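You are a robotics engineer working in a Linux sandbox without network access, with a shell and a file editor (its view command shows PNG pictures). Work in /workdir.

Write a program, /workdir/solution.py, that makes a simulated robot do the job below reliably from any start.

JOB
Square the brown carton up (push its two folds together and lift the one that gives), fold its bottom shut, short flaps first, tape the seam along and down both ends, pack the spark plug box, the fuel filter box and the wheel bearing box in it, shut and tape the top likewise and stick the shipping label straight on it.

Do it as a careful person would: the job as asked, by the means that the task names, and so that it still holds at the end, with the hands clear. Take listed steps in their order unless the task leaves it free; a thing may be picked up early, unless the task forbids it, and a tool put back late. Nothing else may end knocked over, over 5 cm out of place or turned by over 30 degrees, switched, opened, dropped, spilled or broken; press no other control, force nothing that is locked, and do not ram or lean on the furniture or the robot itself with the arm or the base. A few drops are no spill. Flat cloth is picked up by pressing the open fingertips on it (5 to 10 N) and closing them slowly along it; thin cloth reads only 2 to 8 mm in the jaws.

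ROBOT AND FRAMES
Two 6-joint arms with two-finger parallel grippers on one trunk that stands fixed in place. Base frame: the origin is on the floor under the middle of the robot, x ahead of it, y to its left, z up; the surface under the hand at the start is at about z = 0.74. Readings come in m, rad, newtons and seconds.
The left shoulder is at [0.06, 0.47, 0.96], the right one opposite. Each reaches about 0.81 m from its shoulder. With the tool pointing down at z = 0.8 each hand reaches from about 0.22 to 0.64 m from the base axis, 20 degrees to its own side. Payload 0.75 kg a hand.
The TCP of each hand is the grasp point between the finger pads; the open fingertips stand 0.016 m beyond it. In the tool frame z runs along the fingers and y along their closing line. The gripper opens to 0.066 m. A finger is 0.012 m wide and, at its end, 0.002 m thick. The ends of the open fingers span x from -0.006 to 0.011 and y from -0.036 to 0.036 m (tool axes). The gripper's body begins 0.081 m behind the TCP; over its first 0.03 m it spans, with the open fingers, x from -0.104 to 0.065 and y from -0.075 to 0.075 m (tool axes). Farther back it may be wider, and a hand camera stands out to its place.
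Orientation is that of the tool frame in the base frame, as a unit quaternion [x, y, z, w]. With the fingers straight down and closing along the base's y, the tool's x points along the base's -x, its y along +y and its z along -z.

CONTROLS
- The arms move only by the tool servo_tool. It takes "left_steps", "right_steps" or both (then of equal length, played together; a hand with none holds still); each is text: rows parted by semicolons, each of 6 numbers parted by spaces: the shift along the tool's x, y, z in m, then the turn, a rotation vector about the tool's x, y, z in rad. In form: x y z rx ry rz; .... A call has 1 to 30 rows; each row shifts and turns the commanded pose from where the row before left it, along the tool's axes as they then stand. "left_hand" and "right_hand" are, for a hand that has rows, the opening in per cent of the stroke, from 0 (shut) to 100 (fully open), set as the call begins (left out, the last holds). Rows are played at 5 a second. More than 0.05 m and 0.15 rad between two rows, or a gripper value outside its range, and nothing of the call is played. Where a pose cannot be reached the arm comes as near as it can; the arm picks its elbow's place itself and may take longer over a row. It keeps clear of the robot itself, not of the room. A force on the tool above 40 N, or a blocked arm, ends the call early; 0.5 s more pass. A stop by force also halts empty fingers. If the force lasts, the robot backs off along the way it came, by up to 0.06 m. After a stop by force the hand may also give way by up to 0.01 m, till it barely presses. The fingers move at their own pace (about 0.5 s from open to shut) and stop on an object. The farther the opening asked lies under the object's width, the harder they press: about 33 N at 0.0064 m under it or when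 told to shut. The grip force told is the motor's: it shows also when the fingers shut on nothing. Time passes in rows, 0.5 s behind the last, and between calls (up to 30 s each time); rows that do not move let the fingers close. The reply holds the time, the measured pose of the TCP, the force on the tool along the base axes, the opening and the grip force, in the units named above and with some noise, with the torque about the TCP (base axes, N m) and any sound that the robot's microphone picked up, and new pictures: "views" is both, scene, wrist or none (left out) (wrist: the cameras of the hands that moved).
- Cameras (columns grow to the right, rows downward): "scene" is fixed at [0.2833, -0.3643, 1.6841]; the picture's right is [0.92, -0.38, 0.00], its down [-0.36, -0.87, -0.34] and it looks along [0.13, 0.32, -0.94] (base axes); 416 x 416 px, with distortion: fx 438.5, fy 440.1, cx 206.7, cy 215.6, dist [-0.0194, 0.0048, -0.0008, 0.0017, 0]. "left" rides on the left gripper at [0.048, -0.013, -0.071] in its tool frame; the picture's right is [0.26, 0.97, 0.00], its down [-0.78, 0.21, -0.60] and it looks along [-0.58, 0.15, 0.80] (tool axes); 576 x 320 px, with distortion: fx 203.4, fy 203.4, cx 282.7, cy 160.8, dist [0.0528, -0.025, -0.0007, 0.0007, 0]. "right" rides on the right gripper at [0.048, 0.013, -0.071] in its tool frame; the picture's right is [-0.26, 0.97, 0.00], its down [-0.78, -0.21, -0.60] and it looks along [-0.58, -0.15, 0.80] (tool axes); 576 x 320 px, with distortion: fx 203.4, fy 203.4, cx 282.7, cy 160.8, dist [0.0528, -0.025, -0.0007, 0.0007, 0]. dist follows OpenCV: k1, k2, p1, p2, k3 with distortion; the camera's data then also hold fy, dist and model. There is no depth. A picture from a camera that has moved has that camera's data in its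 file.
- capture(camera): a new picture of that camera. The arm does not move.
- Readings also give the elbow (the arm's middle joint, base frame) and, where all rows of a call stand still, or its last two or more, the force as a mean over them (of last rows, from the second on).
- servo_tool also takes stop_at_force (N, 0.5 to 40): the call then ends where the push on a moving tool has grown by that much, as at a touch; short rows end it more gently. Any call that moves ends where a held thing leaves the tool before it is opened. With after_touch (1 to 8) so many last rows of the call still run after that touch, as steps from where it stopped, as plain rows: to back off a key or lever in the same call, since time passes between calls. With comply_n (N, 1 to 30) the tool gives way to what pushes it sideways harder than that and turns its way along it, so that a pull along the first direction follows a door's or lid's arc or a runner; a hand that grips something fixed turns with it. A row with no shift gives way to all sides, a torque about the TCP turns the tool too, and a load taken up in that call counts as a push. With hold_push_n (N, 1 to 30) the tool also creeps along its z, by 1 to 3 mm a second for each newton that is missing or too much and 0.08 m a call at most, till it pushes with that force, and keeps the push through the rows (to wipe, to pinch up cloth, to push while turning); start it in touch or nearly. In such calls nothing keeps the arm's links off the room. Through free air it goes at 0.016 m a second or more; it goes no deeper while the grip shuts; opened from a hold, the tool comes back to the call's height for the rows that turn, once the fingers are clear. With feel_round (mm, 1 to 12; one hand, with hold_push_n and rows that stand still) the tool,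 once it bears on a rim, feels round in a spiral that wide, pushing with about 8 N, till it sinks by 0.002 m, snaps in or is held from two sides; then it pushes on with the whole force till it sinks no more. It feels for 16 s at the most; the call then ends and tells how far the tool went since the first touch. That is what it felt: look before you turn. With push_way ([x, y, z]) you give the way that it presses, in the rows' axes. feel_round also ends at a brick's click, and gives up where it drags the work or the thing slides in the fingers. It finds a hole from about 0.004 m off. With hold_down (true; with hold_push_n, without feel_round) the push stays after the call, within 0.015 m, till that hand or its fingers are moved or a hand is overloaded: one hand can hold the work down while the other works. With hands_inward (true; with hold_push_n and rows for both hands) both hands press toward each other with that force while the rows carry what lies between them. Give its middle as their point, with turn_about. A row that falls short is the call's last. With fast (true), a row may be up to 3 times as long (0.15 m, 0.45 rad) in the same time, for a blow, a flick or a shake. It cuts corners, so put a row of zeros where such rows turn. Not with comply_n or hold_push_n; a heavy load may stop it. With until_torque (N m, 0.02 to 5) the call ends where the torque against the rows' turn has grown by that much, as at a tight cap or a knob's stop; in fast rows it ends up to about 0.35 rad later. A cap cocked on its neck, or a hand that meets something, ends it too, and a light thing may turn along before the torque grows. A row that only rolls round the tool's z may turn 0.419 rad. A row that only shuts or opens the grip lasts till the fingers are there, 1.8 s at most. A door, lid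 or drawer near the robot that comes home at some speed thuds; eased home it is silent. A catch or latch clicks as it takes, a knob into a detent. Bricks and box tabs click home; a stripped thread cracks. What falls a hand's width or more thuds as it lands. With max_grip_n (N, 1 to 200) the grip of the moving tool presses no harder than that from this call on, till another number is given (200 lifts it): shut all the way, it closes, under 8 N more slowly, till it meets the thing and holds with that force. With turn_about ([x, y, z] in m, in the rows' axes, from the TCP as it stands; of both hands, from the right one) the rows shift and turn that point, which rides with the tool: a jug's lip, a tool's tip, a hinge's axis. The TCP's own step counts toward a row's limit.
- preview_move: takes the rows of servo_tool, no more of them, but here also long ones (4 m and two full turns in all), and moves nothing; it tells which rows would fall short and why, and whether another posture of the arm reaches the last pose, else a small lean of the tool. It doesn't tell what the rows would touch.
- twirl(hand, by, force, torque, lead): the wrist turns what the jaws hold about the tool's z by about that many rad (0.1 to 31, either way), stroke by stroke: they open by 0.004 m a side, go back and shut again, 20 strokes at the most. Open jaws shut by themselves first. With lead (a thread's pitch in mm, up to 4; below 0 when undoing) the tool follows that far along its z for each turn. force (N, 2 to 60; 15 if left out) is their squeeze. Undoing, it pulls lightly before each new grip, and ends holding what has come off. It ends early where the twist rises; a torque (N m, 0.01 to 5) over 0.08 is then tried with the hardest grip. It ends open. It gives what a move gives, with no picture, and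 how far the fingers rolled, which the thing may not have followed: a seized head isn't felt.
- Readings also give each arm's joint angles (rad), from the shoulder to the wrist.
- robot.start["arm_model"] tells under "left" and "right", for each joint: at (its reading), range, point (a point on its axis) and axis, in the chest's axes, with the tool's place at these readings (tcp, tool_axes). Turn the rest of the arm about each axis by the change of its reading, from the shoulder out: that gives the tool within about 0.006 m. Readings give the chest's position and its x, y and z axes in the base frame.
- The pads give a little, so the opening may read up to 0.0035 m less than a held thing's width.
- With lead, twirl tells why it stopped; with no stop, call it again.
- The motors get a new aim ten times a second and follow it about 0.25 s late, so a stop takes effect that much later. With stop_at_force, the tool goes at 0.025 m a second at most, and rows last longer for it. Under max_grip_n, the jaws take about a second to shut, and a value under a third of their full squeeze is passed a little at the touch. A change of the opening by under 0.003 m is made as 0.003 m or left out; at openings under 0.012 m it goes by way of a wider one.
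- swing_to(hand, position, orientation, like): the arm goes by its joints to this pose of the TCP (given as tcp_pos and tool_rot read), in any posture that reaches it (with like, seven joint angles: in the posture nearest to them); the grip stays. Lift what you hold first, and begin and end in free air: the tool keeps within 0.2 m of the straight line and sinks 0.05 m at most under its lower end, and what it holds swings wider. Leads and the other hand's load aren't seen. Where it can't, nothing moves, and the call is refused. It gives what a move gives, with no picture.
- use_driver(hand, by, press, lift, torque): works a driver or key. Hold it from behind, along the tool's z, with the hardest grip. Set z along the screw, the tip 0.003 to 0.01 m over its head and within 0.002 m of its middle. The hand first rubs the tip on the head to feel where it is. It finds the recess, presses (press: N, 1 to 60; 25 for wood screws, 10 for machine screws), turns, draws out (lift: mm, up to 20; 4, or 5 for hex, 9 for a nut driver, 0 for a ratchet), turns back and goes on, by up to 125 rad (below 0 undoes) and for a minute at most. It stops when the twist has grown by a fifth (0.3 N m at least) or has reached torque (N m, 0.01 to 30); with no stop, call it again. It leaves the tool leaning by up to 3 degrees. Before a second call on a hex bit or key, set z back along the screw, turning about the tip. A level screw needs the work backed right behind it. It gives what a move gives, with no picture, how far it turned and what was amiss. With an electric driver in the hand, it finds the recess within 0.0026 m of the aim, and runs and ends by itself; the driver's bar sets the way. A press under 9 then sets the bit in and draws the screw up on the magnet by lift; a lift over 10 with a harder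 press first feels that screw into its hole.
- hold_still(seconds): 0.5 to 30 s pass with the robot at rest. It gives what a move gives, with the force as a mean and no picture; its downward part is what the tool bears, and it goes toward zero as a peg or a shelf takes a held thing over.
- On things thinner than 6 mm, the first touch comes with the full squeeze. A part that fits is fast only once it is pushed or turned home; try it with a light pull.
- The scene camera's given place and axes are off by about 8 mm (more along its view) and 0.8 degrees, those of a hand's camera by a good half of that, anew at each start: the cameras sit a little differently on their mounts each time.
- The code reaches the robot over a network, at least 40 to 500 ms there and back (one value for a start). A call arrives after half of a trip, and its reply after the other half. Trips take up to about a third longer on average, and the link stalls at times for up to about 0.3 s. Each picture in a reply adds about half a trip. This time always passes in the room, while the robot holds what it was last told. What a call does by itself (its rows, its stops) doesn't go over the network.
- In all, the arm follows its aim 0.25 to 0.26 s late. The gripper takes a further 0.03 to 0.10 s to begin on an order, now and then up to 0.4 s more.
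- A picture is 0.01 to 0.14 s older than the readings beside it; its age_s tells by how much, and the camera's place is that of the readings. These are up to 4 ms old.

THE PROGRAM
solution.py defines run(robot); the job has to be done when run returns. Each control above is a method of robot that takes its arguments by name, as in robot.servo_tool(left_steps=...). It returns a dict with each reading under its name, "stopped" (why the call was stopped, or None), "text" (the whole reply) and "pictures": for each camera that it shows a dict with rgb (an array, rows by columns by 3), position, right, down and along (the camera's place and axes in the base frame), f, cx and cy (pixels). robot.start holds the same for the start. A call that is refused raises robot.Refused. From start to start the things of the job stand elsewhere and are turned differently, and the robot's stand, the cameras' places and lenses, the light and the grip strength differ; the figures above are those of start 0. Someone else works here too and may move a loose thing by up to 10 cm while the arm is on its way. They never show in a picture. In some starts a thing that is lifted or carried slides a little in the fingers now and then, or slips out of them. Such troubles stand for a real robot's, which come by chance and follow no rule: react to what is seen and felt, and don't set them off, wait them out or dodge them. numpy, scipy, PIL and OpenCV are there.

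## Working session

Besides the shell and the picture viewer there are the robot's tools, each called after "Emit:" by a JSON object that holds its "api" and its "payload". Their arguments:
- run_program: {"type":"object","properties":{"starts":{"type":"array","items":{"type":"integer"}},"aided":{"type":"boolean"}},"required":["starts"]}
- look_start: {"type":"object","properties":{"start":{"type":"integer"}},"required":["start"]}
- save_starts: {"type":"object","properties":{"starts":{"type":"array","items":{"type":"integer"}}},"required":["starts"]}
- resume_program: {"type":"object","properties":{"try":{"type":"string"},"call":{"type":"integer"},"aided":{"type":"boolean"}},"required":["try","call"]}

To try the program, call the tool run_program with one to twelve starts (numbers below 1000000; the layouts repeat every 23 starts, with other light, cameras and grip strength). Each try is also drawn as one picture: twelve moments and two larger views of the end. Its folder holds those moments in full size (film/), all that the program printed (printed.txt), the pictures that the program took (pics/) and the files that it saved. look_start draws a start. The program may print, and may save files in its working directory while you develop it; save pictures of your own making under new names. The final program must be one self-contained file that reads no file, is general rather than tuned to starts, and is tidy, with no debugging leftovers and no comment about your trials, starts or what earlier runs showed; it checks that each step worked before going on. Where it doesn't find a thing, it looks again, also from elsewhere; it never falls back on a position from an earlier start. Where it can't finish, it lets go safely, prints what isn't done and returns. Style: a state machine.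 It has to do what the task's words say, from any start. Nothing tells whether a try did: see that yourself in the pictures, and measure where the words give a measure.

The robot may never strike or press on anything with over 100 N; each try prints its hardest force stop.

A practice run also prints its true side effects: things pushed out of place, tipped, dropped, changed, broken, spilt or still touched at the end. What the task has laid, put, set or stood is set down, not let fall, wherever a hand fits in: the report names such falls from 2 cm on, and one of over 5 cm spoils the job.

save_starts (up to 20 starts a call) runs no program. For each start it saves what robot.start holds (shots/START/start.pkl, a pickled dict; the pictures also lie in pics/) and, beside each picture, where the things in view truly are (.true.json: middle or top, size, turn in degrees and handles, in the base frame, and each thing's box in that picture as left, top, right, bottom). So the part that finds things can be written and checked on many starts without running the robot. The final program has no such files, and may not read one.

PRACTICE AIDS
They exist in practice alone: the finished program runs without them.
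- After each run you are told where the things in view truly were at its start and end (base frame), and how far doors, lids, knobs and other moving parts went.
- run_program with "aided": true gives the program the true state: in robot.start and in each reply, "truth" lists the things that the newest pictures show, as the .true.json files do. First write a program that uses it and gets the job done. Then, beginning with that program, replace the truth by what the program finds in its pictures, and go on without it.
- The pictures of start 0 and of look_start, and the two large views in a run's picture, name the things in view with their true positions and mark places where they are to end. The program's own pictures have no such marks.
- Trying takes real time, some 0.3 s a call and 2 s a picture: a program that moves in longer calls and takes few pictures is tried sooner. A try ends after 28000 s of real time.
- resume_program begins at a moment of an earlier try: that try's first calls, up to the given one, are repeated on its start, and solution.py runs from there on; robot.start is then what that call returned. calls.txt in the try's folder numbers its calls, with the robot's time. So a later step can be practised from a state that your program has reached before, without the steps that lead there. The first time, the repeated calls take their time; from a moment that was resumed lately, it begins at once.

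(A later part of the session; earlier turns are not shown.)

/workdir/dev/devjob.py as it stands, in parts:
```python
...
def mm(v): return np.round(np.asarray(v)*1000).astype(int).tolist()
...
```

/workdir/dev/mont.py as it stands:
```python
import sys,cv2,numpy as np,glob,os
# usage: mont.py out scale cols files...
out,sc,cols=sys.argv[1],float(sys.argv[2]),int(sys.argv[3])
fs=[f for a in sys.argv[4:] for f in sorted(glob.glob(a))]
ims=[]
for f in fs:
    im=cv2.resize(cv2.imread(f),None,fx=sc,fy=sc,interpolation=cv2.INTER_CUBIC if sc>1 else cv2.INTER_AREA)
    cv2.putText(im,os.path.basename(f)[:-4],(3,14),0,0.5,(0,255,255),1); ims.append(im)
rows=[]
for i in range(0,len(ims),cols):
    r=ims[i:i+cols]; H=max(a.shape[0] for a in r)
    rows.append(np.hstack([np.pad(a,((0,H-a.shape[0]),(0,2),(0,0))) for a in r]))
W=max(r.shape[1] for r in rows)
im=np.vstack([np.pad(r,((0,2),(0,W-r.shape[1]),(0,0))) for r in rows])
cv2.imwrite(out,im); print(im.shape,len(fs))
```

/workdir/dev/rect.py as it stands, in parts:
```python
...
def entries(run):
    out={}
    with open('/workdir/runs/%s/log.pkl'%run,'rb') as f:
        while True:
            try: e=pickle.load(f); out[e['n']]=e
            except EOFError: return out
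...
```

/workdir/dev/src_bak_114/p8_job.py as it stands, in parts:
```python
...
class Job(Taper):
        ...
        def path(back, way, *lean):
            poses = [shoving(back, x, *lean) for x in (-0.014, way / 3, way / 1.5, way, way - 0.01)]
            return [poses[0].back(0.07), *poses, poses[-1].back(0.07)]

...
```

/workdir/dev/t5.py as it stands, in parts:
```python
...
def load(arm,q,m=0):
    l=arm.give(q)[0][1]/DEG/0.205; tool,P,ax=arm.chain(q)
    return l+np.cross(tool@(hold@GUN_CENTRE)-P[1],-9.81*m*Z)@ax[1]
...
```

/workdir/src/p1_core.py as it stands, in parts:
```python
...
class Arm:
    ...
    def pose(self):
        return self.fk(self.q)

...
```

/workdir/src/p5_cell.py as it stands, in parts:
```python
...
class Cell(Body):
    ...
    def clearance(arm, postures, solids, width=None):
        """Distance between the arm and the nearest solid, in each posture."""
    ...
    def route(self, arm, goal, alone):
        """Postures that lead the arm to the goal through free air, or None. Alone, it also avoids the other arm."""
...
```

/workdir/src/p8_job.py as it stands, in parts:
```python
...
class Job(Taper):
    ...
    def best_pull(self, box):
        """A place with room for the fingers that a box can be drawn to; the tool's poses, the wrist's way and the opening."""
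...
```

```bash
cd /workdir; grep -v "stops so far" runs/116_start70/log.txt | cut -c1-210 | awk '/== fold_short top/{p=1} p' | head -32; grep -v "stops so far" runs/116_start70/log.txt | grep -n -A8 "== square" | cut -c1-200 | head -24; grep -B6 -A8 "TROUBLE" runs/116_start87/log.txt | cut -c1-200;  grep -B4 -A4 "TROUBLE" runs/116_start89/log.txt runs/116_start74/log.txt -h | cut -c1-200
```

```text
== fold_short top call 416 t624
 425 fit carton ok v3 0.85/279 d0,0.4 [345, 15, 792] h22.7 [2, -3, 1, -64, -64] TRUE [344, 18, 792] h22.3 s2.7 Bb90 Bt-64 Ft-64 Lb90 Rb90
 432 exp a flap does not give: l[-2, -3, 7] F[-18, 9, 7] r[2, 2, 2] F[10, 12, 4]
 439 fit carton ok v3 0.87/469 d4,1.5 [348, 17, 792] h21.2 [3, 88, 80, -63, -61] TRUE [348, 20, 792] h21.5 s2.4 Bb90 Bt-64 Fb90 Ft-64 Lb90 Lt88 Rt80
== fold_long top call 440 t655
 447 fit carton ok v3 0.87/482 d1,0.0 [348, 18, 792] h21.1 [3, 89, 79, -62, -63] TRUE [348, 20, 792] h21.5 s2.4 Bb90 Bt-64 Fb90 Ft-64 Lt88 Rb90 Rt80
  #451 stopped in row 22 (left hand): the force on the tool passed its limit at 40 N (the readings are from after the stop); the commanded pose is now the measured one
TROUBLE fold_long top call 451 the move was stopped: stopped in row 22 (left hand): the force on the tool passed its limit at 40 N (the readings are from after the stop); the commanded pose is now the measured 
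TRUE [356, 24, 792] h28.3 s2.6 Bb90 Fb90 Ft32 Lt88 Rb90 Rt81
== find_carton top call 460 t682
== place top call 465 t688
 473 fit carton ok v3 0.55/352 d3,0.6 [344, 39, 792] h28.1 [3, 87, 81, 73, 113] TRUE [347, 42, 792] h27.9 s2.5 Bb90 Bt-18 Fb90 Ft7 Lt88 Rb90 Rt80
 484 fit carton ok v3 0.69/541 d20,8.4 [406, 74, 792] h34.1 [1, 88, 79, 53, 115] TRUE [406, 78, 792] h33.5 s2.3 Bt-18 Fb90 Ft7 Lt88 Rb90 Rt80
== place top call 485 t716
 494 fit carton ok v3 0.54/360 d25,4.4 [416, 97, 792] h38.5 [2, 85, 72, 77, 112] TRUE [418, 103, 792] h38.7 s2.4 Bb90 Bt-21 Fb90 Ft7 Lt88 Rb90 Rt80
 503 fit carton ok v3 0.53/368 d1,0.3 [417, 98, 792] h38.9 [3, 85, 78, 76, 110] TRUE [418, 103, 792] h38.7 s2.4 Bb90 Bt-21 Fb90 Ft7 Lt88 Rb90 Rt80
 507 exp the carton slipped fro: l[-2, 0, -2] F[-15, 16, 6] r[-4, 0, -9] F[19, -4, -9]
 514 fit carton ok v3 0.71/524 d21,8.5 [404, 73, 792] h34.0 [1, 87, 79, 53, 115] TRUE [405, 77, 792] h33.3 s2.4 Bt-18 Fb90 Ft7 Lt88 Rb90 Rt80
== place top call 515 t752
 518 exp a hand is held up by s: l[-1, 1, -2] F[0, 2, 5] r[4, -1, 6] F[0, -3, 6]
 522 fit carton NO v3 0.20/340 d22,6.2 [388, 58, 792] h40.2 [1, 91, 83, 38, 115] TRUE [455, 86, 830] h41.4 s2.0 Bb90 Bt-45 Fb90 Ft7 Lb90 Lt88 Rb90 Rt80 rise-0/41
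 526 fit carton ok v3 0.65/519 d54,0.5 [435, 118, 792] h34.5 [1, 88, 80, 52, 148] TRUE [434, 121, 792] h34.3 s2.5 Bt-34 Fb90 Ft6 Lt88 Rb90 Rt80
 535 fit carton NO v3 0.17/372 d17,2.0 [418, 116, 792] h32.5 [1, 97, 82, 53, 136] TRUE [458, 158, 823] h46.1 s2.5 Bb90 Bt-61 Fb90 Ft6 Lt88 Rb90 Rt80 rise0/30
 539 fit carton NO v3 0.09/629 d10,1.5 [435, 128, 792] h33.0 [1, 97, 79, 61, 141] TRUE [454, 162, 820] h46.8 s2.6 Bt-34 Ft6 Lt88 Rb90 Rt80 rise0/26
 539 fit carton NO v3 0.16/552 d17,11.7 [467, 163, 792] h35.7 [1, 97, 79, 60, 148] TRUE [454, 162, 820] h46.8 s2.6 Bt-34 Ft6 Lt88 Rb90 Rt80 rise0/26
 543 fit carton NO v3 0.18/660 d34,6.6 [455, 145, 792] h41.1 [1, 112, 66, 63, 132] TRUE [454, 162, 820] h46.8 s2.6 Bt-34 Ft6 Lt88 Rb90 Rt80 rise0/26
 543 fit carton NO v3 0.23/610 d8,6.0 [462, 158, 792] h41.4 [1, 108, 76, 78, 136] TRUE [454, 162, 820] h46.8 s2.6 Bt-34 Ft6 Lt88 Rb90 Rt80 rise0/26
 547 fit carton NO v3 0.23/583 d33,8.3 [456, 143, 792] h42.8 [0, 92, 62, 60, 129] TRUE [454, 162, 820] h46.8 s2.6 Bt-34 Ft6 Lt88 Rb90 Rt80 rise-0/26
 547 fit carton NO v3 0.08/656 d16,4.3 [483, 123, 792] h-18.0 [1, 112, 79, 56, 122] TRUE [454, 162, 820] h46.8 s2.6 Bt-34 Ft6 Lt88 Rb90 Rt80 rise-0/26
TROUBLE place top call 547 the carton was not found ['p7_carton.py", line 190, in place', 'p7_carton.py", line 163, in carry', 'p5_cell.py", line 205, in approach']
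TRUE [454, 162, 820] h46.8 s2.6 Bt-34 Ft6 Lt88 Rb90 Rt80 rise-0/26
END t791 wall 963 calls 550 undone 2
3:== square bottom call 44 t59
4- 53 fit flat c ok v3 0.77/178 d2,0.3 [389, -12, 740] h-3.0 TRUE [390, 65, 742] y-93
5-  #61 stopped in row 4 (left hand): the force on the tool passed its limit at 40 N (the readings are from after the stop); the commanded pose is now the measured one
6-TROUBLE square bottom call 61 the move was stopped: stopped in row 4 (left hand): the force on the tool passed its limit at 40 N (the readings are from after the stop); the commanded pose is now the
7-TRUE [387, -9, 746] h87.7 s85.3  rise1/-3
8-== find_carton bottom call 70 t101
9-== make_room bottom call 75 t106
10:== square bottom call 75 t106
11- 84 fit flat c ok v3 0.73/197 d2,0.0 [389, -11, 740] h-2.2 TRUE [390, 66, 742] y-92
12- 102 fit carton ok v3 0.84/534 d19,0.6 [419, 45, 851] h-0.3 [-12, 0, 0, 0, 0] TRUE [420, 48, 850] h0.4 s12.5  rise77/-0
13-== stand_up bottom call 103 t149
14- 112 fit carton ok v3 0.83/271 d3,0.6 [419, 45, 848] h0.2 [-12, 0, 0, 0, 0] TRUE [420, 48, 851] h0.4 s12.5  rise77/-0
15- 124 fit carton ok v3 0.84/449 d2,1.1 [374, 36, 865] h35.1 [-1, -1, 0, 4, 1] TRUE [374, 38, 866] h34.8 s0.7 
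16-== place bottom call 125 t183
17-== splay bottom call 125 t183
18- 134 fit carton ok v3 0.70/273 d1,0.5 [374, 37, 865] h35.7 [-2, 0, 1, 3, -1] TRUE [374, 38, 866] h34.8 s0.7 
== fold_short top call 422 t624
 431 fit carton ok v3 0.79/292 d1,0.2 [343, 21, 792] h23.3 [2, -3, 0, -66, -63] TRUE [340, 16, 792] h22.9 s2.2 Bb90 Bt-63 Ft-63 Lb90 Rb90
 445 fit carton ok v3 0.87/451 d1,0.8 [344, 22, 792] h22.5 [3, 89, 86, -61, -60] TRUE [340, 18, 792] h23.2 s1.8 Bt-63 Fb90 Ft-63 Lb90 Lt88 Rt86
== fold_long top call 446 t654
 455 fit carton ok v3 0.86/463 d0,0.1 [343, 21, 792] h22.6 [3, 89, 86, -61, -60] TRUE [340, 18, 792] h23.5 s1.6 Bb90 Bt-63 Fb90 Ft-63 Lt88 Rb90 Rt86
 467 fit carton ok v2 0.64/332 d20,1.2 [332, 38, 792] h23.8 [3, 88, 89, 55, 88] TRUE [330, 34, 792] h23.9 s1.8 Bt90 Fb90 Ft40 Lt90 Rb90 Rt90
TROUBLE fold_long top call 467 a long flap got away from the fingers ['p7_carton.py", line 310, in fold_long']
TRUE [330, 34, 792] h23.9 s1.8 Bt90 Fb90 Ft40 Lt90 Rb90 Rt90
== find_carton top call 476 t693
== place top call 481 t698
 487 fit carton ok v3 0.74/324 d3,0.3 [329, 38, 792] h24.6 [2, 92, 83, 41, 47] TRUE [329, 34, 792] h24.0 s1.4 Bb90 Bt44 Fb90 Ft40 Lt88 Rb90 Rt88
 498 fit carton ok v3 0.85/559 d4,0.2 [425, 67, 792] h42.7 [1, 88, 86, 38, 46] TRUE [422, 64, 792] h42.1 s1.6 Bt44 Fb90 Ft40 Lt88 Rb90 Rt88
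== place top call 499 t723
== fold_long top call 499 t723
 508 fit carton ok v3 0.79/351 d1,0.4 [425, 67, 792] h42.3 [1, 87, 92, 40, 45] TRUE [422, 64, 792] h41.9 s1.8 Bb90 Bt44 Fb90 Ft40 Lt88 Rb90 Rt88
  tape l ....############# legs ['################################']
  tape r ##############... legs ['#############-##################']
== fetch_label top call 570 t905
 573 fit label ok v2 0.45/51 d1,0.4 [558, -311, 821] h-0.1 TRUE [560, -315, 821] y-90
TROUBLE fetch_label top call 573 the label is not on its feeder ['p8_job.py", line 340, in fetch_label']
TRUE [426, 67, 792] h42.7 s1.3 Bt90 Ft90 Lt90 Rt90
== fetch_label top call 582 t921
 585 fit label ok v2 0.69/39 d1,0.3 [558, -312, 821] h-0.4 TRUE [560, -315, 821] y-90
 591 fit label ok v2 0.94/33 d1,0.2 [557, -313, 821] h-0.2 TRUE [560, -315, 821] y-90
--
== make_room bottom call 44 t54
== square bottom call 44 t54
 53 fit flat c ok v3 0.79/193 d2,0.5 [425, 11, 740] h2.3 TRUE [424, 84, 742] y-88
 63 exp the carton did not ope: l[-5, -6, -1] F[9, -6, -6] r[-8, 12, 3] F[1, 0, -5]
TROUBLE square bottom call 63 the carton did not open between the hands ['p7_carton.py", line 132, in square', 'p1_core.py", line 475, in expect']
TRUE [424, 0, 746] h-87.1 s85.5  rise1/-3
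== find_carton bottom call 72 t98
== make_room bottom call 77 t102
== square bottom call 77 t102
```

```bash
cd /workdir; ls runs/116_start82/pics | tail -32 | tr '\n' ' '; sed -n '361,375p' runs/116_start82/calls.txt | cut -c1-160; ls runs/116_start70/pics | grep -E "^(44|45)" | grep png | tr '\n' ' '; cat dev/rect.py | head -30
```

```text
385_right.json 385_right.png 388_scene.json 388_scene.png 389_right.json 389_right.png 394_scene.json 394_scene.png 395_left.json 395_left.png 396_right.json 396_right.png 404_scene.json 404_scene.png 405_right.json 405_right.png 407_scene.json 407_scene.png 408_left.json 408_left.png 409_right.json 409_right.png 417_scene.json 417_scene.png 418_right.json 418_right.png 420_scene.json 420_scene.png 421_left.json 421_left.png 422_right.json 422_right.png 361 591.4 s hold_still
362 598.2 s servo_tool
363 599.2 s swing_to
364 600.8 s servo_tool
365 601.0 s capture
366 601.4 s capture
367 601.7 s capture
368 603.2 s servo_tool
369 604.8 s servo_tool
370 608.1 s servo_tool
371 609.6 s servo_tool
372 611.2 s servo_tool
373 614.3 s servo_tool
374 618.4 s servo_tool
375 618.6 s capture
443_scene.png 444_left.png 445_right.png 453_scene.png 454_left.png 455_right.png """rect.py RUN_startN ckfile call... : rectified near wall | top | far wall per picture -> v/a.png"""
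import sys; sys.path.insert(0,'/workdir/dev')
from devjob import *
def entries(run):
    out={}
    with open('/workdir/runs/%s/log.pkl'%run,'rb') as f:
        while True:
            try: e=pickle.load(f); out[e['n']]=e
            except EOFError: return out
def view_of(j,run,e):
    (c,p),=e['pics'].items(); p=dict(p); p['rgb']=cv2.imread('/workdir/runs/%s/%s'%(run,p['file']))[...,::-1]
    j.read(e); v=View(p,j.arms.get(c),j.casts[c]); v.pose=v.placed(j.scene_errors if v.arm is None else v.arm.errors); return v
def unfold(v,K,what='rgb'):
    s,y=np.meshgrid(np.arange(-0.22,0.22,0.001),np.arange(0.085,-0.085,-0.001))
    e=END+SHEET; P=np.stack([np.clip(s,-e,e),y,LID-np.maximum(abs(s)-e,0)],-1)
    uv=v.project(K@P).reshape(*s.shape,2); im=pick(np.ascontiguousarray(v.rgb),uv)
    eye=K.inv()@v.pose.p
    im[(s<-e)&(eye[0]>-e)|(s>e)&(eye[0]<e)]=0
    im[:8,(np.arange(440)+3)%10==0]=255
    return im
if __name__=='__main__':
    run=sys.argv[1]; j,n=pickle.load(open(glob.glob('/workdir/runs/%s/ck_%s*'%(run,sys.argv[2]))[0],'rb')); E=entries(run)
    ims=[unfold(view_of(j,run,E[int(c)]),j.carton.pose) for c in sys.argv[3:]]
    cv2.imwrite('/workdir/v/a.png',cv2.resize(np.vstack(ims)[...,::-1],None,fx=1.6,fy=1.6))
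```

```bash
cd /workdir; python3 dev/mont.py v/a.png 1.0 3 runs/116_start82/pics/37[2-9]_*.png runs/116_start70/pics/45[3-5]_*.png; ls runs/116_start82/pics/37*png
```

```text
(1158, 1574, 3) 7
runs/116_start82/pics/375_scene.png
runs/116_start82/pics/376_right.png
runs/116_start82/pics/377_left.png
runs/116_start82/pics/378_right.png
```

View /workdir/v/a.png

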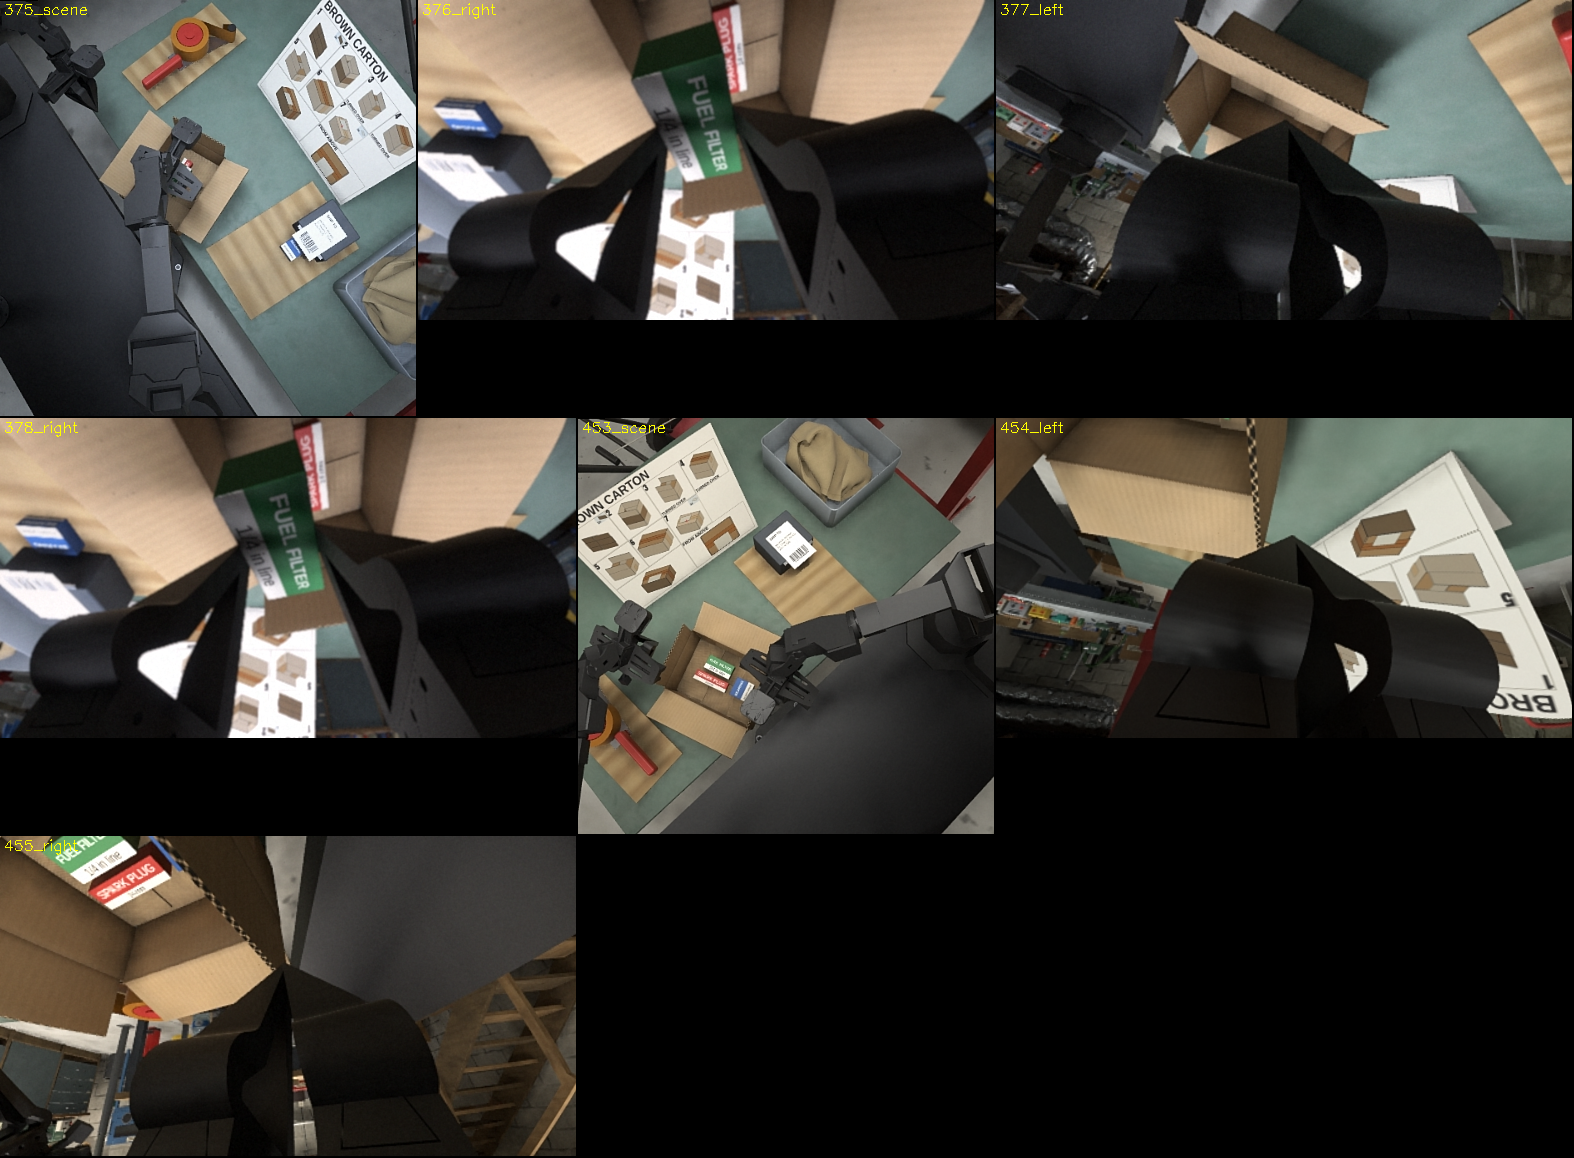

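```bash
cd /workdir; cat > dev/pc.py <<'E'
"""pc.py scale cols RUN:a-b ... : montage of pictures taken in those calls -> v/a.png"""
from rect import *
import subprocess
fs=[]
for spec in sys.argv[3:]:
    run,r=spec.split(':'); a,b=map(int,(r+'-'+r).split('-')[:2]); E=entries(run)
    fs+=['/workdir/runs/%s/%s'%(run,p['file']) for n in range(a,b+1) if n in E for p in E[n].get('pics',{}).values()]
subprocess.run(['python3','/workdir/dev/mont.py','/workdir/v/a.png',sys.argv[1],sys.argv[2]]+fs)
E
cd dev; python3 pc.py 0.9 3 116_start82:365-367 116_start70:452-454
```

```text
(752, 1416, 3) 6
```

View /workdir/v/a.png

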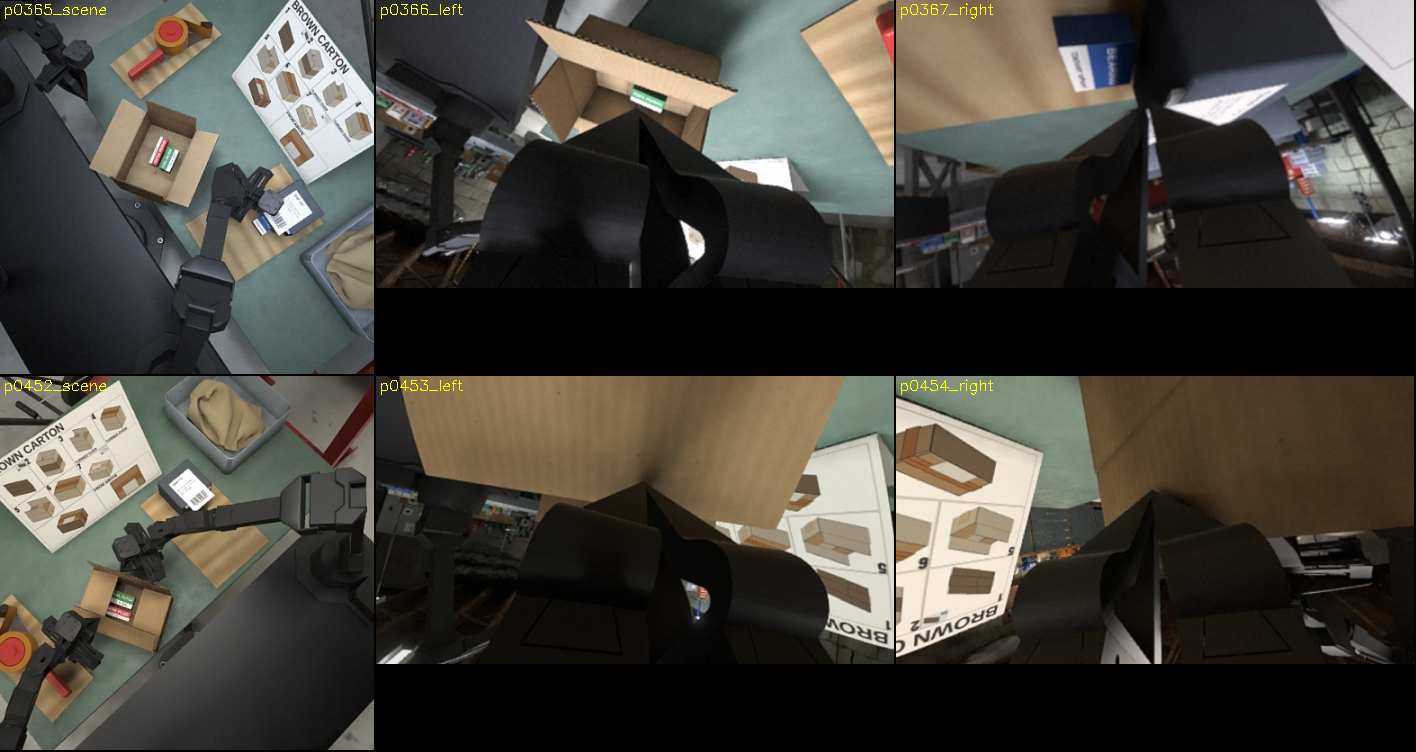

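```bash
cd /workdir; for r in runs/108_start* runs/116_start*; do echo -n "$(basename $r): "; grep -v "stops so" $r/log.txt | grep -B1 "== fold_long" | grep "fit carton" | grep -oE "s[0-9.]+ |[LR][tb](7|8)[0-9]" | tr '\n' ' '; echo; done
cd dev; python3 - <<'E'
from rect import *
E=entries('116_start82')
for n in range(360,370):
    e=E[n]; print(n,e.get('op') or [k for k in e.keys()][:0], np.round(e.get('right_joint angles',[]),2), e.get('right_ft_force'), str(e.get('args',''))[:200] if n==363 else '')
print(E[363].keys())
j,n=pickle.load(open(glob.glob('/workdir/runs/116_start82/ck_361*')[0],'rb'))
goal,P,w,wd=j.best_pull(j.boxes[0]); r=j.right
print(mm(goal.p-j.boxes[0].pose.p),w,wd)
for p in P: print(mm(p.p),np.round(p.R[:,2],2),np.round(r.ik(p,w),2),{t.name[:6]:mm(j.clearance(r,[r.ik(p,w)],t.solids,wd))[0] for t in j.things if t.name in('feeder','label','carton')})
print(np.round(r.goal,2)); print(np.round(j.route(r,r.ik(P[0],w),True),2))
E
```

```text
108_start24: 
108_start26: Lb88 Rb88 Lt88 Rt89 
108_start28: Lb88 Rb88 s2.0  Lt88 Rt89 
108_start31: Lb89 Rb88 s1.5  Lt89 Rt89 
108_start34: s1.8  Rb89 s0.3  Lt89 
108_start36: s2.5  s1.8  Lt88 Rt89 
108_start38: Lb89 Rb88 s1.6  Lt88 Rt89 
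108_start39: Lb89 Rb88 s1.9  Lt88 Rt89 
116_start70: s1.2  Rb89 s2.4  Lt88 Rt80 
116_start72: Rb89 Lt89 Rt87 
116_start74: Lb88 Rb88 s1.6  Lt88 Rt89 
116_start76: s1.0  Lb89 Rb89 s2.2  Lt87 Rt86 
116_start80: s0.6  Rb89 s1.0  Lt89 Rt87 
116_start82: Lb89 Rb88 
116_start87: Lb89 Rb88 s1.8  Lt88 Rt86 
116_start89: Lb89 Rb88 s1.8  Lt88 Rt86 
360 [] [] None 
361 [] [ 0.66  0.47  0.    1.6  -0.06  1.16  0.63] [1.0, 0.8, 2.3] 
362 [] [ 0.69  0.83  0.    1.22  2.44 -1.4  -0.92] [1.4, 2.2, 10.8] 
363 [] [ 0.7   0.83  0.    1.23  2.44 -1.41 -0.92] [15.2, 15.4, 14.9] 
364 [] [ 0.69  0.76  0.    1.34  2.43 -1.29 -0.87] [10.0, 28.9, 21.2] 
365 [] [] None 
366 [] [] None 
367 [] [] None 
368 [] [ 0.69  0.76  0.    1.34  2.42 -1.29 -0.87] [7.1, 24.5, 22.0] 
369 [] [ 0.69  0.76  0.    1.34  2.42 -1.29 -0.87] [4.5, 23.1, 21.9] 
dict_keys(['stopped', 'text', 'clock', 'left_tcp_pos', 'left_tool_rot', 'left_ft_force', 'left_wrist_torque', 'left_grip_width', 'left_gripper_force', 'left_joint angles', 'left_elbow', 'right_tcp_pos', 'right_tool_rot', 'right_ft_force', 'right_wrist_torque', 'right_grip_width', 'right_gripper_force', 'right_joint angles', 'right_elbow', 'chest position', 'chest axes', 'truth', 'call', 'kw', 'n', 'wall', 'pics', 'arms', 'scene_errors'])
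[6, 100, 0] -1 0.004
[505, -262, 818] [ 0.2  -0.67 -0.72] [ 0.68  0.85  1.24  2.47 -1.41 -0.92] {'carton': 53, 'label': 3, 'feeder': -8}
[503, -292, 793] [ 0.2  -0.67 -0.72] [ 0.64  0.84  1.36  2.44 -1.31 -0.87] {'carton': 55, 'label': 0, 'feeder': -8}
[502, -319, 792] [ 0.2  -0.67 -0.72] [ 0.6   0.8   1.46  2.41 -1.24 -0.86] {'carton': 72, 'label': 1, 'feeder': -8}
[502, -319, 784] [ 0.2  -0.67 -0.72] [ 0.6   0.81  1.46  2.41 -1.23 -0.85] {'carton': 66, 'label': 0, 'feeder': -6}
[507, -220, 784] [ 0.2  -0.67 -0.72] [ 0.74  1.02  1.02  2.5  -1.49 -0.91] {'carton': 4, 'label': 43, 'feeder': 14}
[508, -205, 818] [ 0.2  -0.67 -0.72] [ 0.76  1.    0.93  2.51 -1.58 -0.97] {'carton': 17, 'label': 44, 'feeder': 26}
[ 0.66  0.47  1.6  -0.06  1.16  0.62]
[[ 0.68  0.85  1.24  2.47 -1.41 -0.92]]
```

```bash
cd /workdir; grep -h "TROUBLE" runs/1{0,1}*/log.txt | sed -E 's/call [0-9]+//; s/\[.*//' | cut -c1-90 | sort | uniq -c | sort -rn | head -30; python3 - <<'E'
import sys; sys.path.insert(0,'dev')
from rect import *
E=entries('116_start82'); T={}
for n in sorted(E):
    if n<360: T.update({t['name']:t for t in E[n].get('truth') or []})
for k in T:
    if any(w in k for w in('feeder','label','tub','board')): print(k,{a:b for a,b in T[k].items() if a in('centre','size','yaw','top')})
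E
cat src/p3_sight.py
```

```text
      7 TROUBLE fetch_label top  the label is still on its feeder 
      4 TROUBLE fetch_label top  the label was not found 
      4 TROUBLE fetch_label top  the label is not where it was seen 
      3 TROUBLE square bottom  the carton did not open between the hands 
      3 TROUBLE fold_short bottom  a flap does not give 
      3 TROUBLE check_seam bottom  the tape does not cover the seam and both ends 
      2 TROUBLE return_gun bottom  the left arm cannot follow a path near 
      2 TROUBLE place bottom  no free way was found for an arm 
      2 TROUBLE free_box top  the wheel bearing box lies where the fingers cannot get at it 
      2 TROUBLE free_box top  a hand is held up by something 
      1 TROUBLE tape top  the roller has left its way 
      1 TROUBLE tape bottom  the tape did not stick to the near end 
      1 TROUBLE stand_up bottom  the carton is not where it was seen 
      1 TROUBLE square bottom  the move was stopped: stopped in row 4 (left hand): the force on th
      1 TROUBLE square bottom  the fingers slid over a fold of the flat carton 
      1 TROUBLE return_gun top  the left arm cannot follow a path near 
      1 TROUBLE place top  the move was stopped: stopped in row 20 (left hand): the arm was blocke
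      1 TROUBLE place top  the carton was not found 
      1 TROUBLE place top  the carton is not between the hands 
      1 TROUBLE place top  swing_to was refused: it found no way there; nothing moved 
      1 TROUBLE pack top  the move was stopped: stopped in row 6 (right hand): the held thing left
      1 TROUBLE free_box top  the fuel filter box cannot be slid anywhere 
      1 TROUBLE fold_long top  the move was stopped: stopped in row 22 (left hand): the force on t
      1 TROUBLE fold_long top  a long flap got away from the fingers 
      1 TROUBLE find_carton bottom  the carton does not lie in any way that can be worked on 
      1 TROUBLE fetch_label top  the move was stopped: stopped in row 3 (right hand): the force on
      1 TROUBLE fetch_label top  the label is not on its feeder 
      1 TROUBLE fetch_label top  a hand is held up by something 
      1 TROUBLE fetch_box top  the move was stopped: stopped in row 4 (right hand): the held thing
      1 TROUBLE fetch_box top  a hand is held up by something 
shipping label {'centre': [0.555, -0.305, 0.821], 'size': [0.076, 0.114, 0.0], 'yaw': -93.0}
spares board {'centre': [0.476, -0.281, 0.743], 'size': [0.22, 0.35, 0.006], 'yaw': -93.0}
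label feeder {'centre': [0.581, -0.306, 0.783], 'size': [0.12, 0.118, 0.075], 'yaw': -93.0}
tape gun board {'centre': [0.581, 0.34, 0.743], 'size': [0.16, 0.35, 0.006], 'yaw': -84.0}


# ---------------------------------------------------------------- models of things, and finding them in pictures

@lru_cache
def prism(sides):
    """Normals of the faces of a unit prism about z, and its edges: both ends and both faces."""
    angles = np.arange(sides) * 2 * math.pi / sides
    normals = np.vstack([[rz(a) @ X for a in angles], Z, -Z])
    corners = [rz(a) @ vec(1, math.tan(math.pi / sides), 0) for a in angles]
    edges = [edge for i, c in enumerate(corners) for edge in (
        (c - Z, c + Z, i, (i + 1) % sides), (corners[i - 1] + Z, c + Z, i, sides), (corners[i - 1] - Z, c - Z, i, sides + 1))]
    return (normals, *(np.array(column) for column in zip(*edges)))


class Solid:
    """A box, or a cylinder about its z, and the colours that it shows, the main one first."""

    def __init__(self, frame, half, colours=(), sides=4):
        self.frame, self.half, self.colours, self.sides = frame, np.asarray(half, float), colours, sides

    def placed(self, pose):
        return Solid(pose @ self.frame, self.half, self.colours, self.sides)

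    def distance(self, points):
        local = abs(self.frame.inv() @ points)
        if self.sides > 4:
            local[..., 0], local[..., 1] = np.hypot(local[..., 0], local[..., 1]), 0
        out = local - self.half
        return np.linalg.norm(np.maximum(out, 0), axis=-1) + np.minimum(out.max(-1), 0)

    def points(self, step):
        """Points all over the solid."""
        half = self.half * (0.7, 0.7, 1) if self.sides > 4 else self.half
        return self.frame @ lattice(-half, half, step)

    def hides(self, eye, points):
        normals = prism(self.sides)[0]
        start, end = ((self.frame.inv() @ p) / self.half @ normals.T for p in (eye, points))
        with np.errstate(divide="ignore", invalid="ignore"):
            reach = (1 - start) / (end - start)
        enters, leaves = np.where(end < start, reach, 0).max(1), np.where(end >= start, reach, 1).min(1)
        return (leaves - np.maximum(enters, 0)) * np.linalg.norm(points - eye, axis=1) > 0.0015

    def contour(self, eye, step):
        """Points of the outline as seen from the eye, and the way it runs there, in the solid's frame."""
        normals, start, end, first, second = prism(self.sides)
        facing = normals @ ((self.frame.inv() @ eye) / self.half) > 1
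        rim = facing[first] != facing[second]
        start, run = start[rim] * self.half, (end - start)[rim] * self.half
        length = np.linalg.norm(run, axis=1)
        counts = np.round(length / step).astype(int)
        which = np.repeat(np.arange(len(run)), counts)
        shares = (np.arange(len(which)) - (counts.cumsum() - counts)[which] + 0.5) / counts[which]
        return start[which] + run[which] * shares[:, None], (run / length[:, None])[which]


class Thing:
    """Something on the table or in a hand: solids in a frame that may be found anew."""

    spread = (0.02, 0.02, 0, 0, 0, 0.1)       # how far it may be off along and about each axis, then in its shape

    def __init__(self, name, parts, pose=None, step=0.005):
        self.name, self.fixed, self.pose, self.step = name, parts, pose or Pose(), step
        self.shape = np.zeros(0)
        self.hold = None                      # its pose in the frame of the tool that carries it

    def parts(self, shape):
        return self.fixed

    def moved(self, change, frame):
        """Pose and shape after a shift and turn in the frame and a change of the shape."""
        return frame @ nudge(change) @ frame.inv() @ self.pose, self.shape + change[6:]

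    def built(self, pose, shape):
        return [part.placed(pose) for part in self.parts(shape)]

    @property
    def solids(self):
        return self.built(self.pose, self.shape)

    @property
    def middle(self):
        return np.mean([solid.frame.p for solid in self.solids], axis=0)

    @cached_property
    def cloud(self):
        return np.vstack([part.points(0.025) for part in self.parts(self.shape)])


class Outline:
    """Points on the visible outlines of solids in one view, with the edges that lie near each."""

    def __init__(self, view, solids, screens, step, reach, only=None):
        eye = view.pose.p
        chosen = [i for i, solid in enumerate(solids) if solid.colours and only in (None, i)]
        rims = [solids[i].contour(eye, step) for i in chosen]
        self.view, self.owner = view, np.repeat(chosen, [len(rim[0]) for rim in rims])
        self.local, runs = (np.vstack(part) for part in zip(*rims))
        points = self.points(solids)
        uv = view.project(points)
        along = view.project(self.points(solids, 0.001 * runs)) - uv
        seen = view.shows(uv) & (np.linalg.norm(along, axis=1) > 0.1)
        for solid in solids + screens:
            seen[seen] = ~solid.hides(eye, points[seen])
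        beyond = self.points(solids, 0.1 * self.local)
        for solid in solids:
            seen &= solid.distance(beyond) > 0.001          # no edge shows where one solid runs on into the next
        inward = view.project(self.points(solids, -0.01 * self.local))[seen] - uv[seen]
        self.owner, self.local, self.uv, along = self.owner[seen], self.local[seen], uv[seen], along[seen]
        along /= np.linalg.norm(along, axis=1, keepdims=True)
        self.out = along[:, ::-1] * (1, -1)
        self.out *= -np.sign((self.out * inward).sum(1))[:, None]
        self.places = self.weights = np.zeros((0, 1))
        self.clear = np.zeros(0, bool)
        if seen.any():
            self.search(solids, along, reach)

    def points(self, solids, shift=0.0):
        turns, places = (np.array([getattr(s.frame, part) for s in solids])[self.owner] for part in "Rp")
        return np.einsum("nij,nj->ni", turns, self.local + shift) + places

    def search(self, solids, along, reach):
        steps = np.arange(-reach - 3, reach + 4)
        line = self.uv[:, None] + self.out[:, None] * steps[:, None]
        slopes = np.stack([pick(image, line) for image in self.view.slopes], -1)
        across, lengthwise = (np.linalg.norm(np.einsum("nscd,nd->nsc", slopes, way), axis=2) for way in (self.out, along))
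        before, peak, after = across[:, 2:-4], across[:, 3:-3], across[:, 4:-2]
        colours = pick(self.view.colours, line, cv2.INTER_NEAREST)
        own = np.array([np.isin(np.arange(8), solid.colours) for solid in solids])[self.owner[:, None], colours]
        strength = np.clip((peak - 2 * lengthwise[:, 3:-3] - 0.01) / 0.05, 0, 1) * (peak > before) * (peak >= after)
        self.weights = (strength * own[:, :-6] * np.where(own[:, 6:], 0.5, 1.0)
                        * np.where(colours[:, 6:] == UNCLEAR, 0.3, 1.0))
        self.places = steps[3:-3] + 0.5 * (before - after) / np.minimum(before - 2 * peak + after, -1e-9) * (strength > 0)
        self.clear = (colours[:, [reach, reach + 6]] != UNCLEAR).all(1)

    def pull(self, blur):
        """How surely each point has an edge within about so many pixels, and how far out that lies."""
        odds = self.weights * np.exp(-0.5 * (self.places / blur) ** 2)
        total = odds.sum(1)
        return total / (total + 0.2), (odds * self.places).sum(1) / (total + 1e-9)


def refine(thing, views, screens, spread, frame, blur=6.0):
    """Fits a thing's outline to the edges in the views; spread tells how far each figure may be off in the frame.

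    Returns the share of the outline that has an edge, and the number of its points in clear view.
    """
    spread = np.r_[spread, np.zeros(6 + len(thing.shape) - len(spread))]
    free, change = np.nonzero(spread)[0], np.zeros(len(spread))
    for blur in np.geomspace(max(blur, 1000 * thing.step), 1.2, 11):
        solids = thing.built(*thing.moved(change, frame))
        varied = [thing.built(*thing.moved(change + 1e-4 * np.eye(len(spread))[i], frame)) for i in free]
        H, g = np.diag(spread[free] ** -2.0), -change[free] / spread[free] ** 2
        found = count = 0
        for view in views:
            line = Outline(view, solids, screens, thing.step, math.ceil(2.5 * blur))
            if not len(line.uv):
                continue
            sure, offset = line.pull(blur)
            J = np.column_stack([((view.project(line.points(s)) - line.uv) * line.out).sum(1) for s in varied]) / 1e-4
            H += J.T @ (J * sure[:, None]) * 0.1 / blur
            g += J.T @ (sure * offset) * 0.1 / blur
            found, count = found + (sure[line.clear] > 0.4).sum(), count + line.clear.sum()
        change[free] += np.linalg.solve(H, g) * (1.5 if blur > 2 else 1.0)
    thing.pose, thing.shape = thing.moved(change, frame)
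    return found / max(count, 1), count


def votes(solids, views, step, poses, against=1.0):
    """For each pose, how well the colours in the views agree with the solids standing there: -1 to 1."""
    turns, places = np.array([pose.R for pose in poses]), np.array([pose.p for pose in poses])
    total, count = np.zeros(len(poses)), 0
    for solid in solids:
        if not solid.colours:
            continue
        worth = np.float32([0, -1, -1, -0.3, -0.3, -0.3, -0.3, -0.3]) * against
        worth[list(solid.colours[1:])], worth[solid.colours[0]] = 0, 1
        inner = Solid(solid.frame, np.maximum(solid.half - 0.003, 0), sides=solid.sides).points(step)
        points = np.einsum("pij,nj->pni", turns, inner) + places[:, None]
        for view in views:
            total += worth[pick(view.colours, view.project(points).reshape(len(poses), -1, 2), cv2.INTER_NEAREST)].sum(1)
            count += len(inner)
    return total / count


def seek(thing, views, reach, swing):
    """Puts a thing where its colours are, within a reach and a turn about the upright from where it was."""
    rng = np.random.default_rng(0)
    parts, span = thing.parts(thing.shape), vec(reach, reach, swing)
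    trials = rng.uniform(-span, span, (2500, 3))
    for against, blur in ((0, 0.15), (0.3, 0.08), (1, 0.04), (1, 0.02), (1, 0.0)):
        poses = [Pose(thing.pose.p + (x, y, 0), rz(yaw) @ thing.pose.R) for x, y, yaw in trials]
        best = np.argsort(-votes(parts, views, 5 * thing.step, poses, against))[:15]
        trials = np.vstack([trials[best], np.repeat(trials[best], 25, 0) + rng.normal(0, blur * span, (375, 3))])
    thing.pose = poses[best[0]]
```

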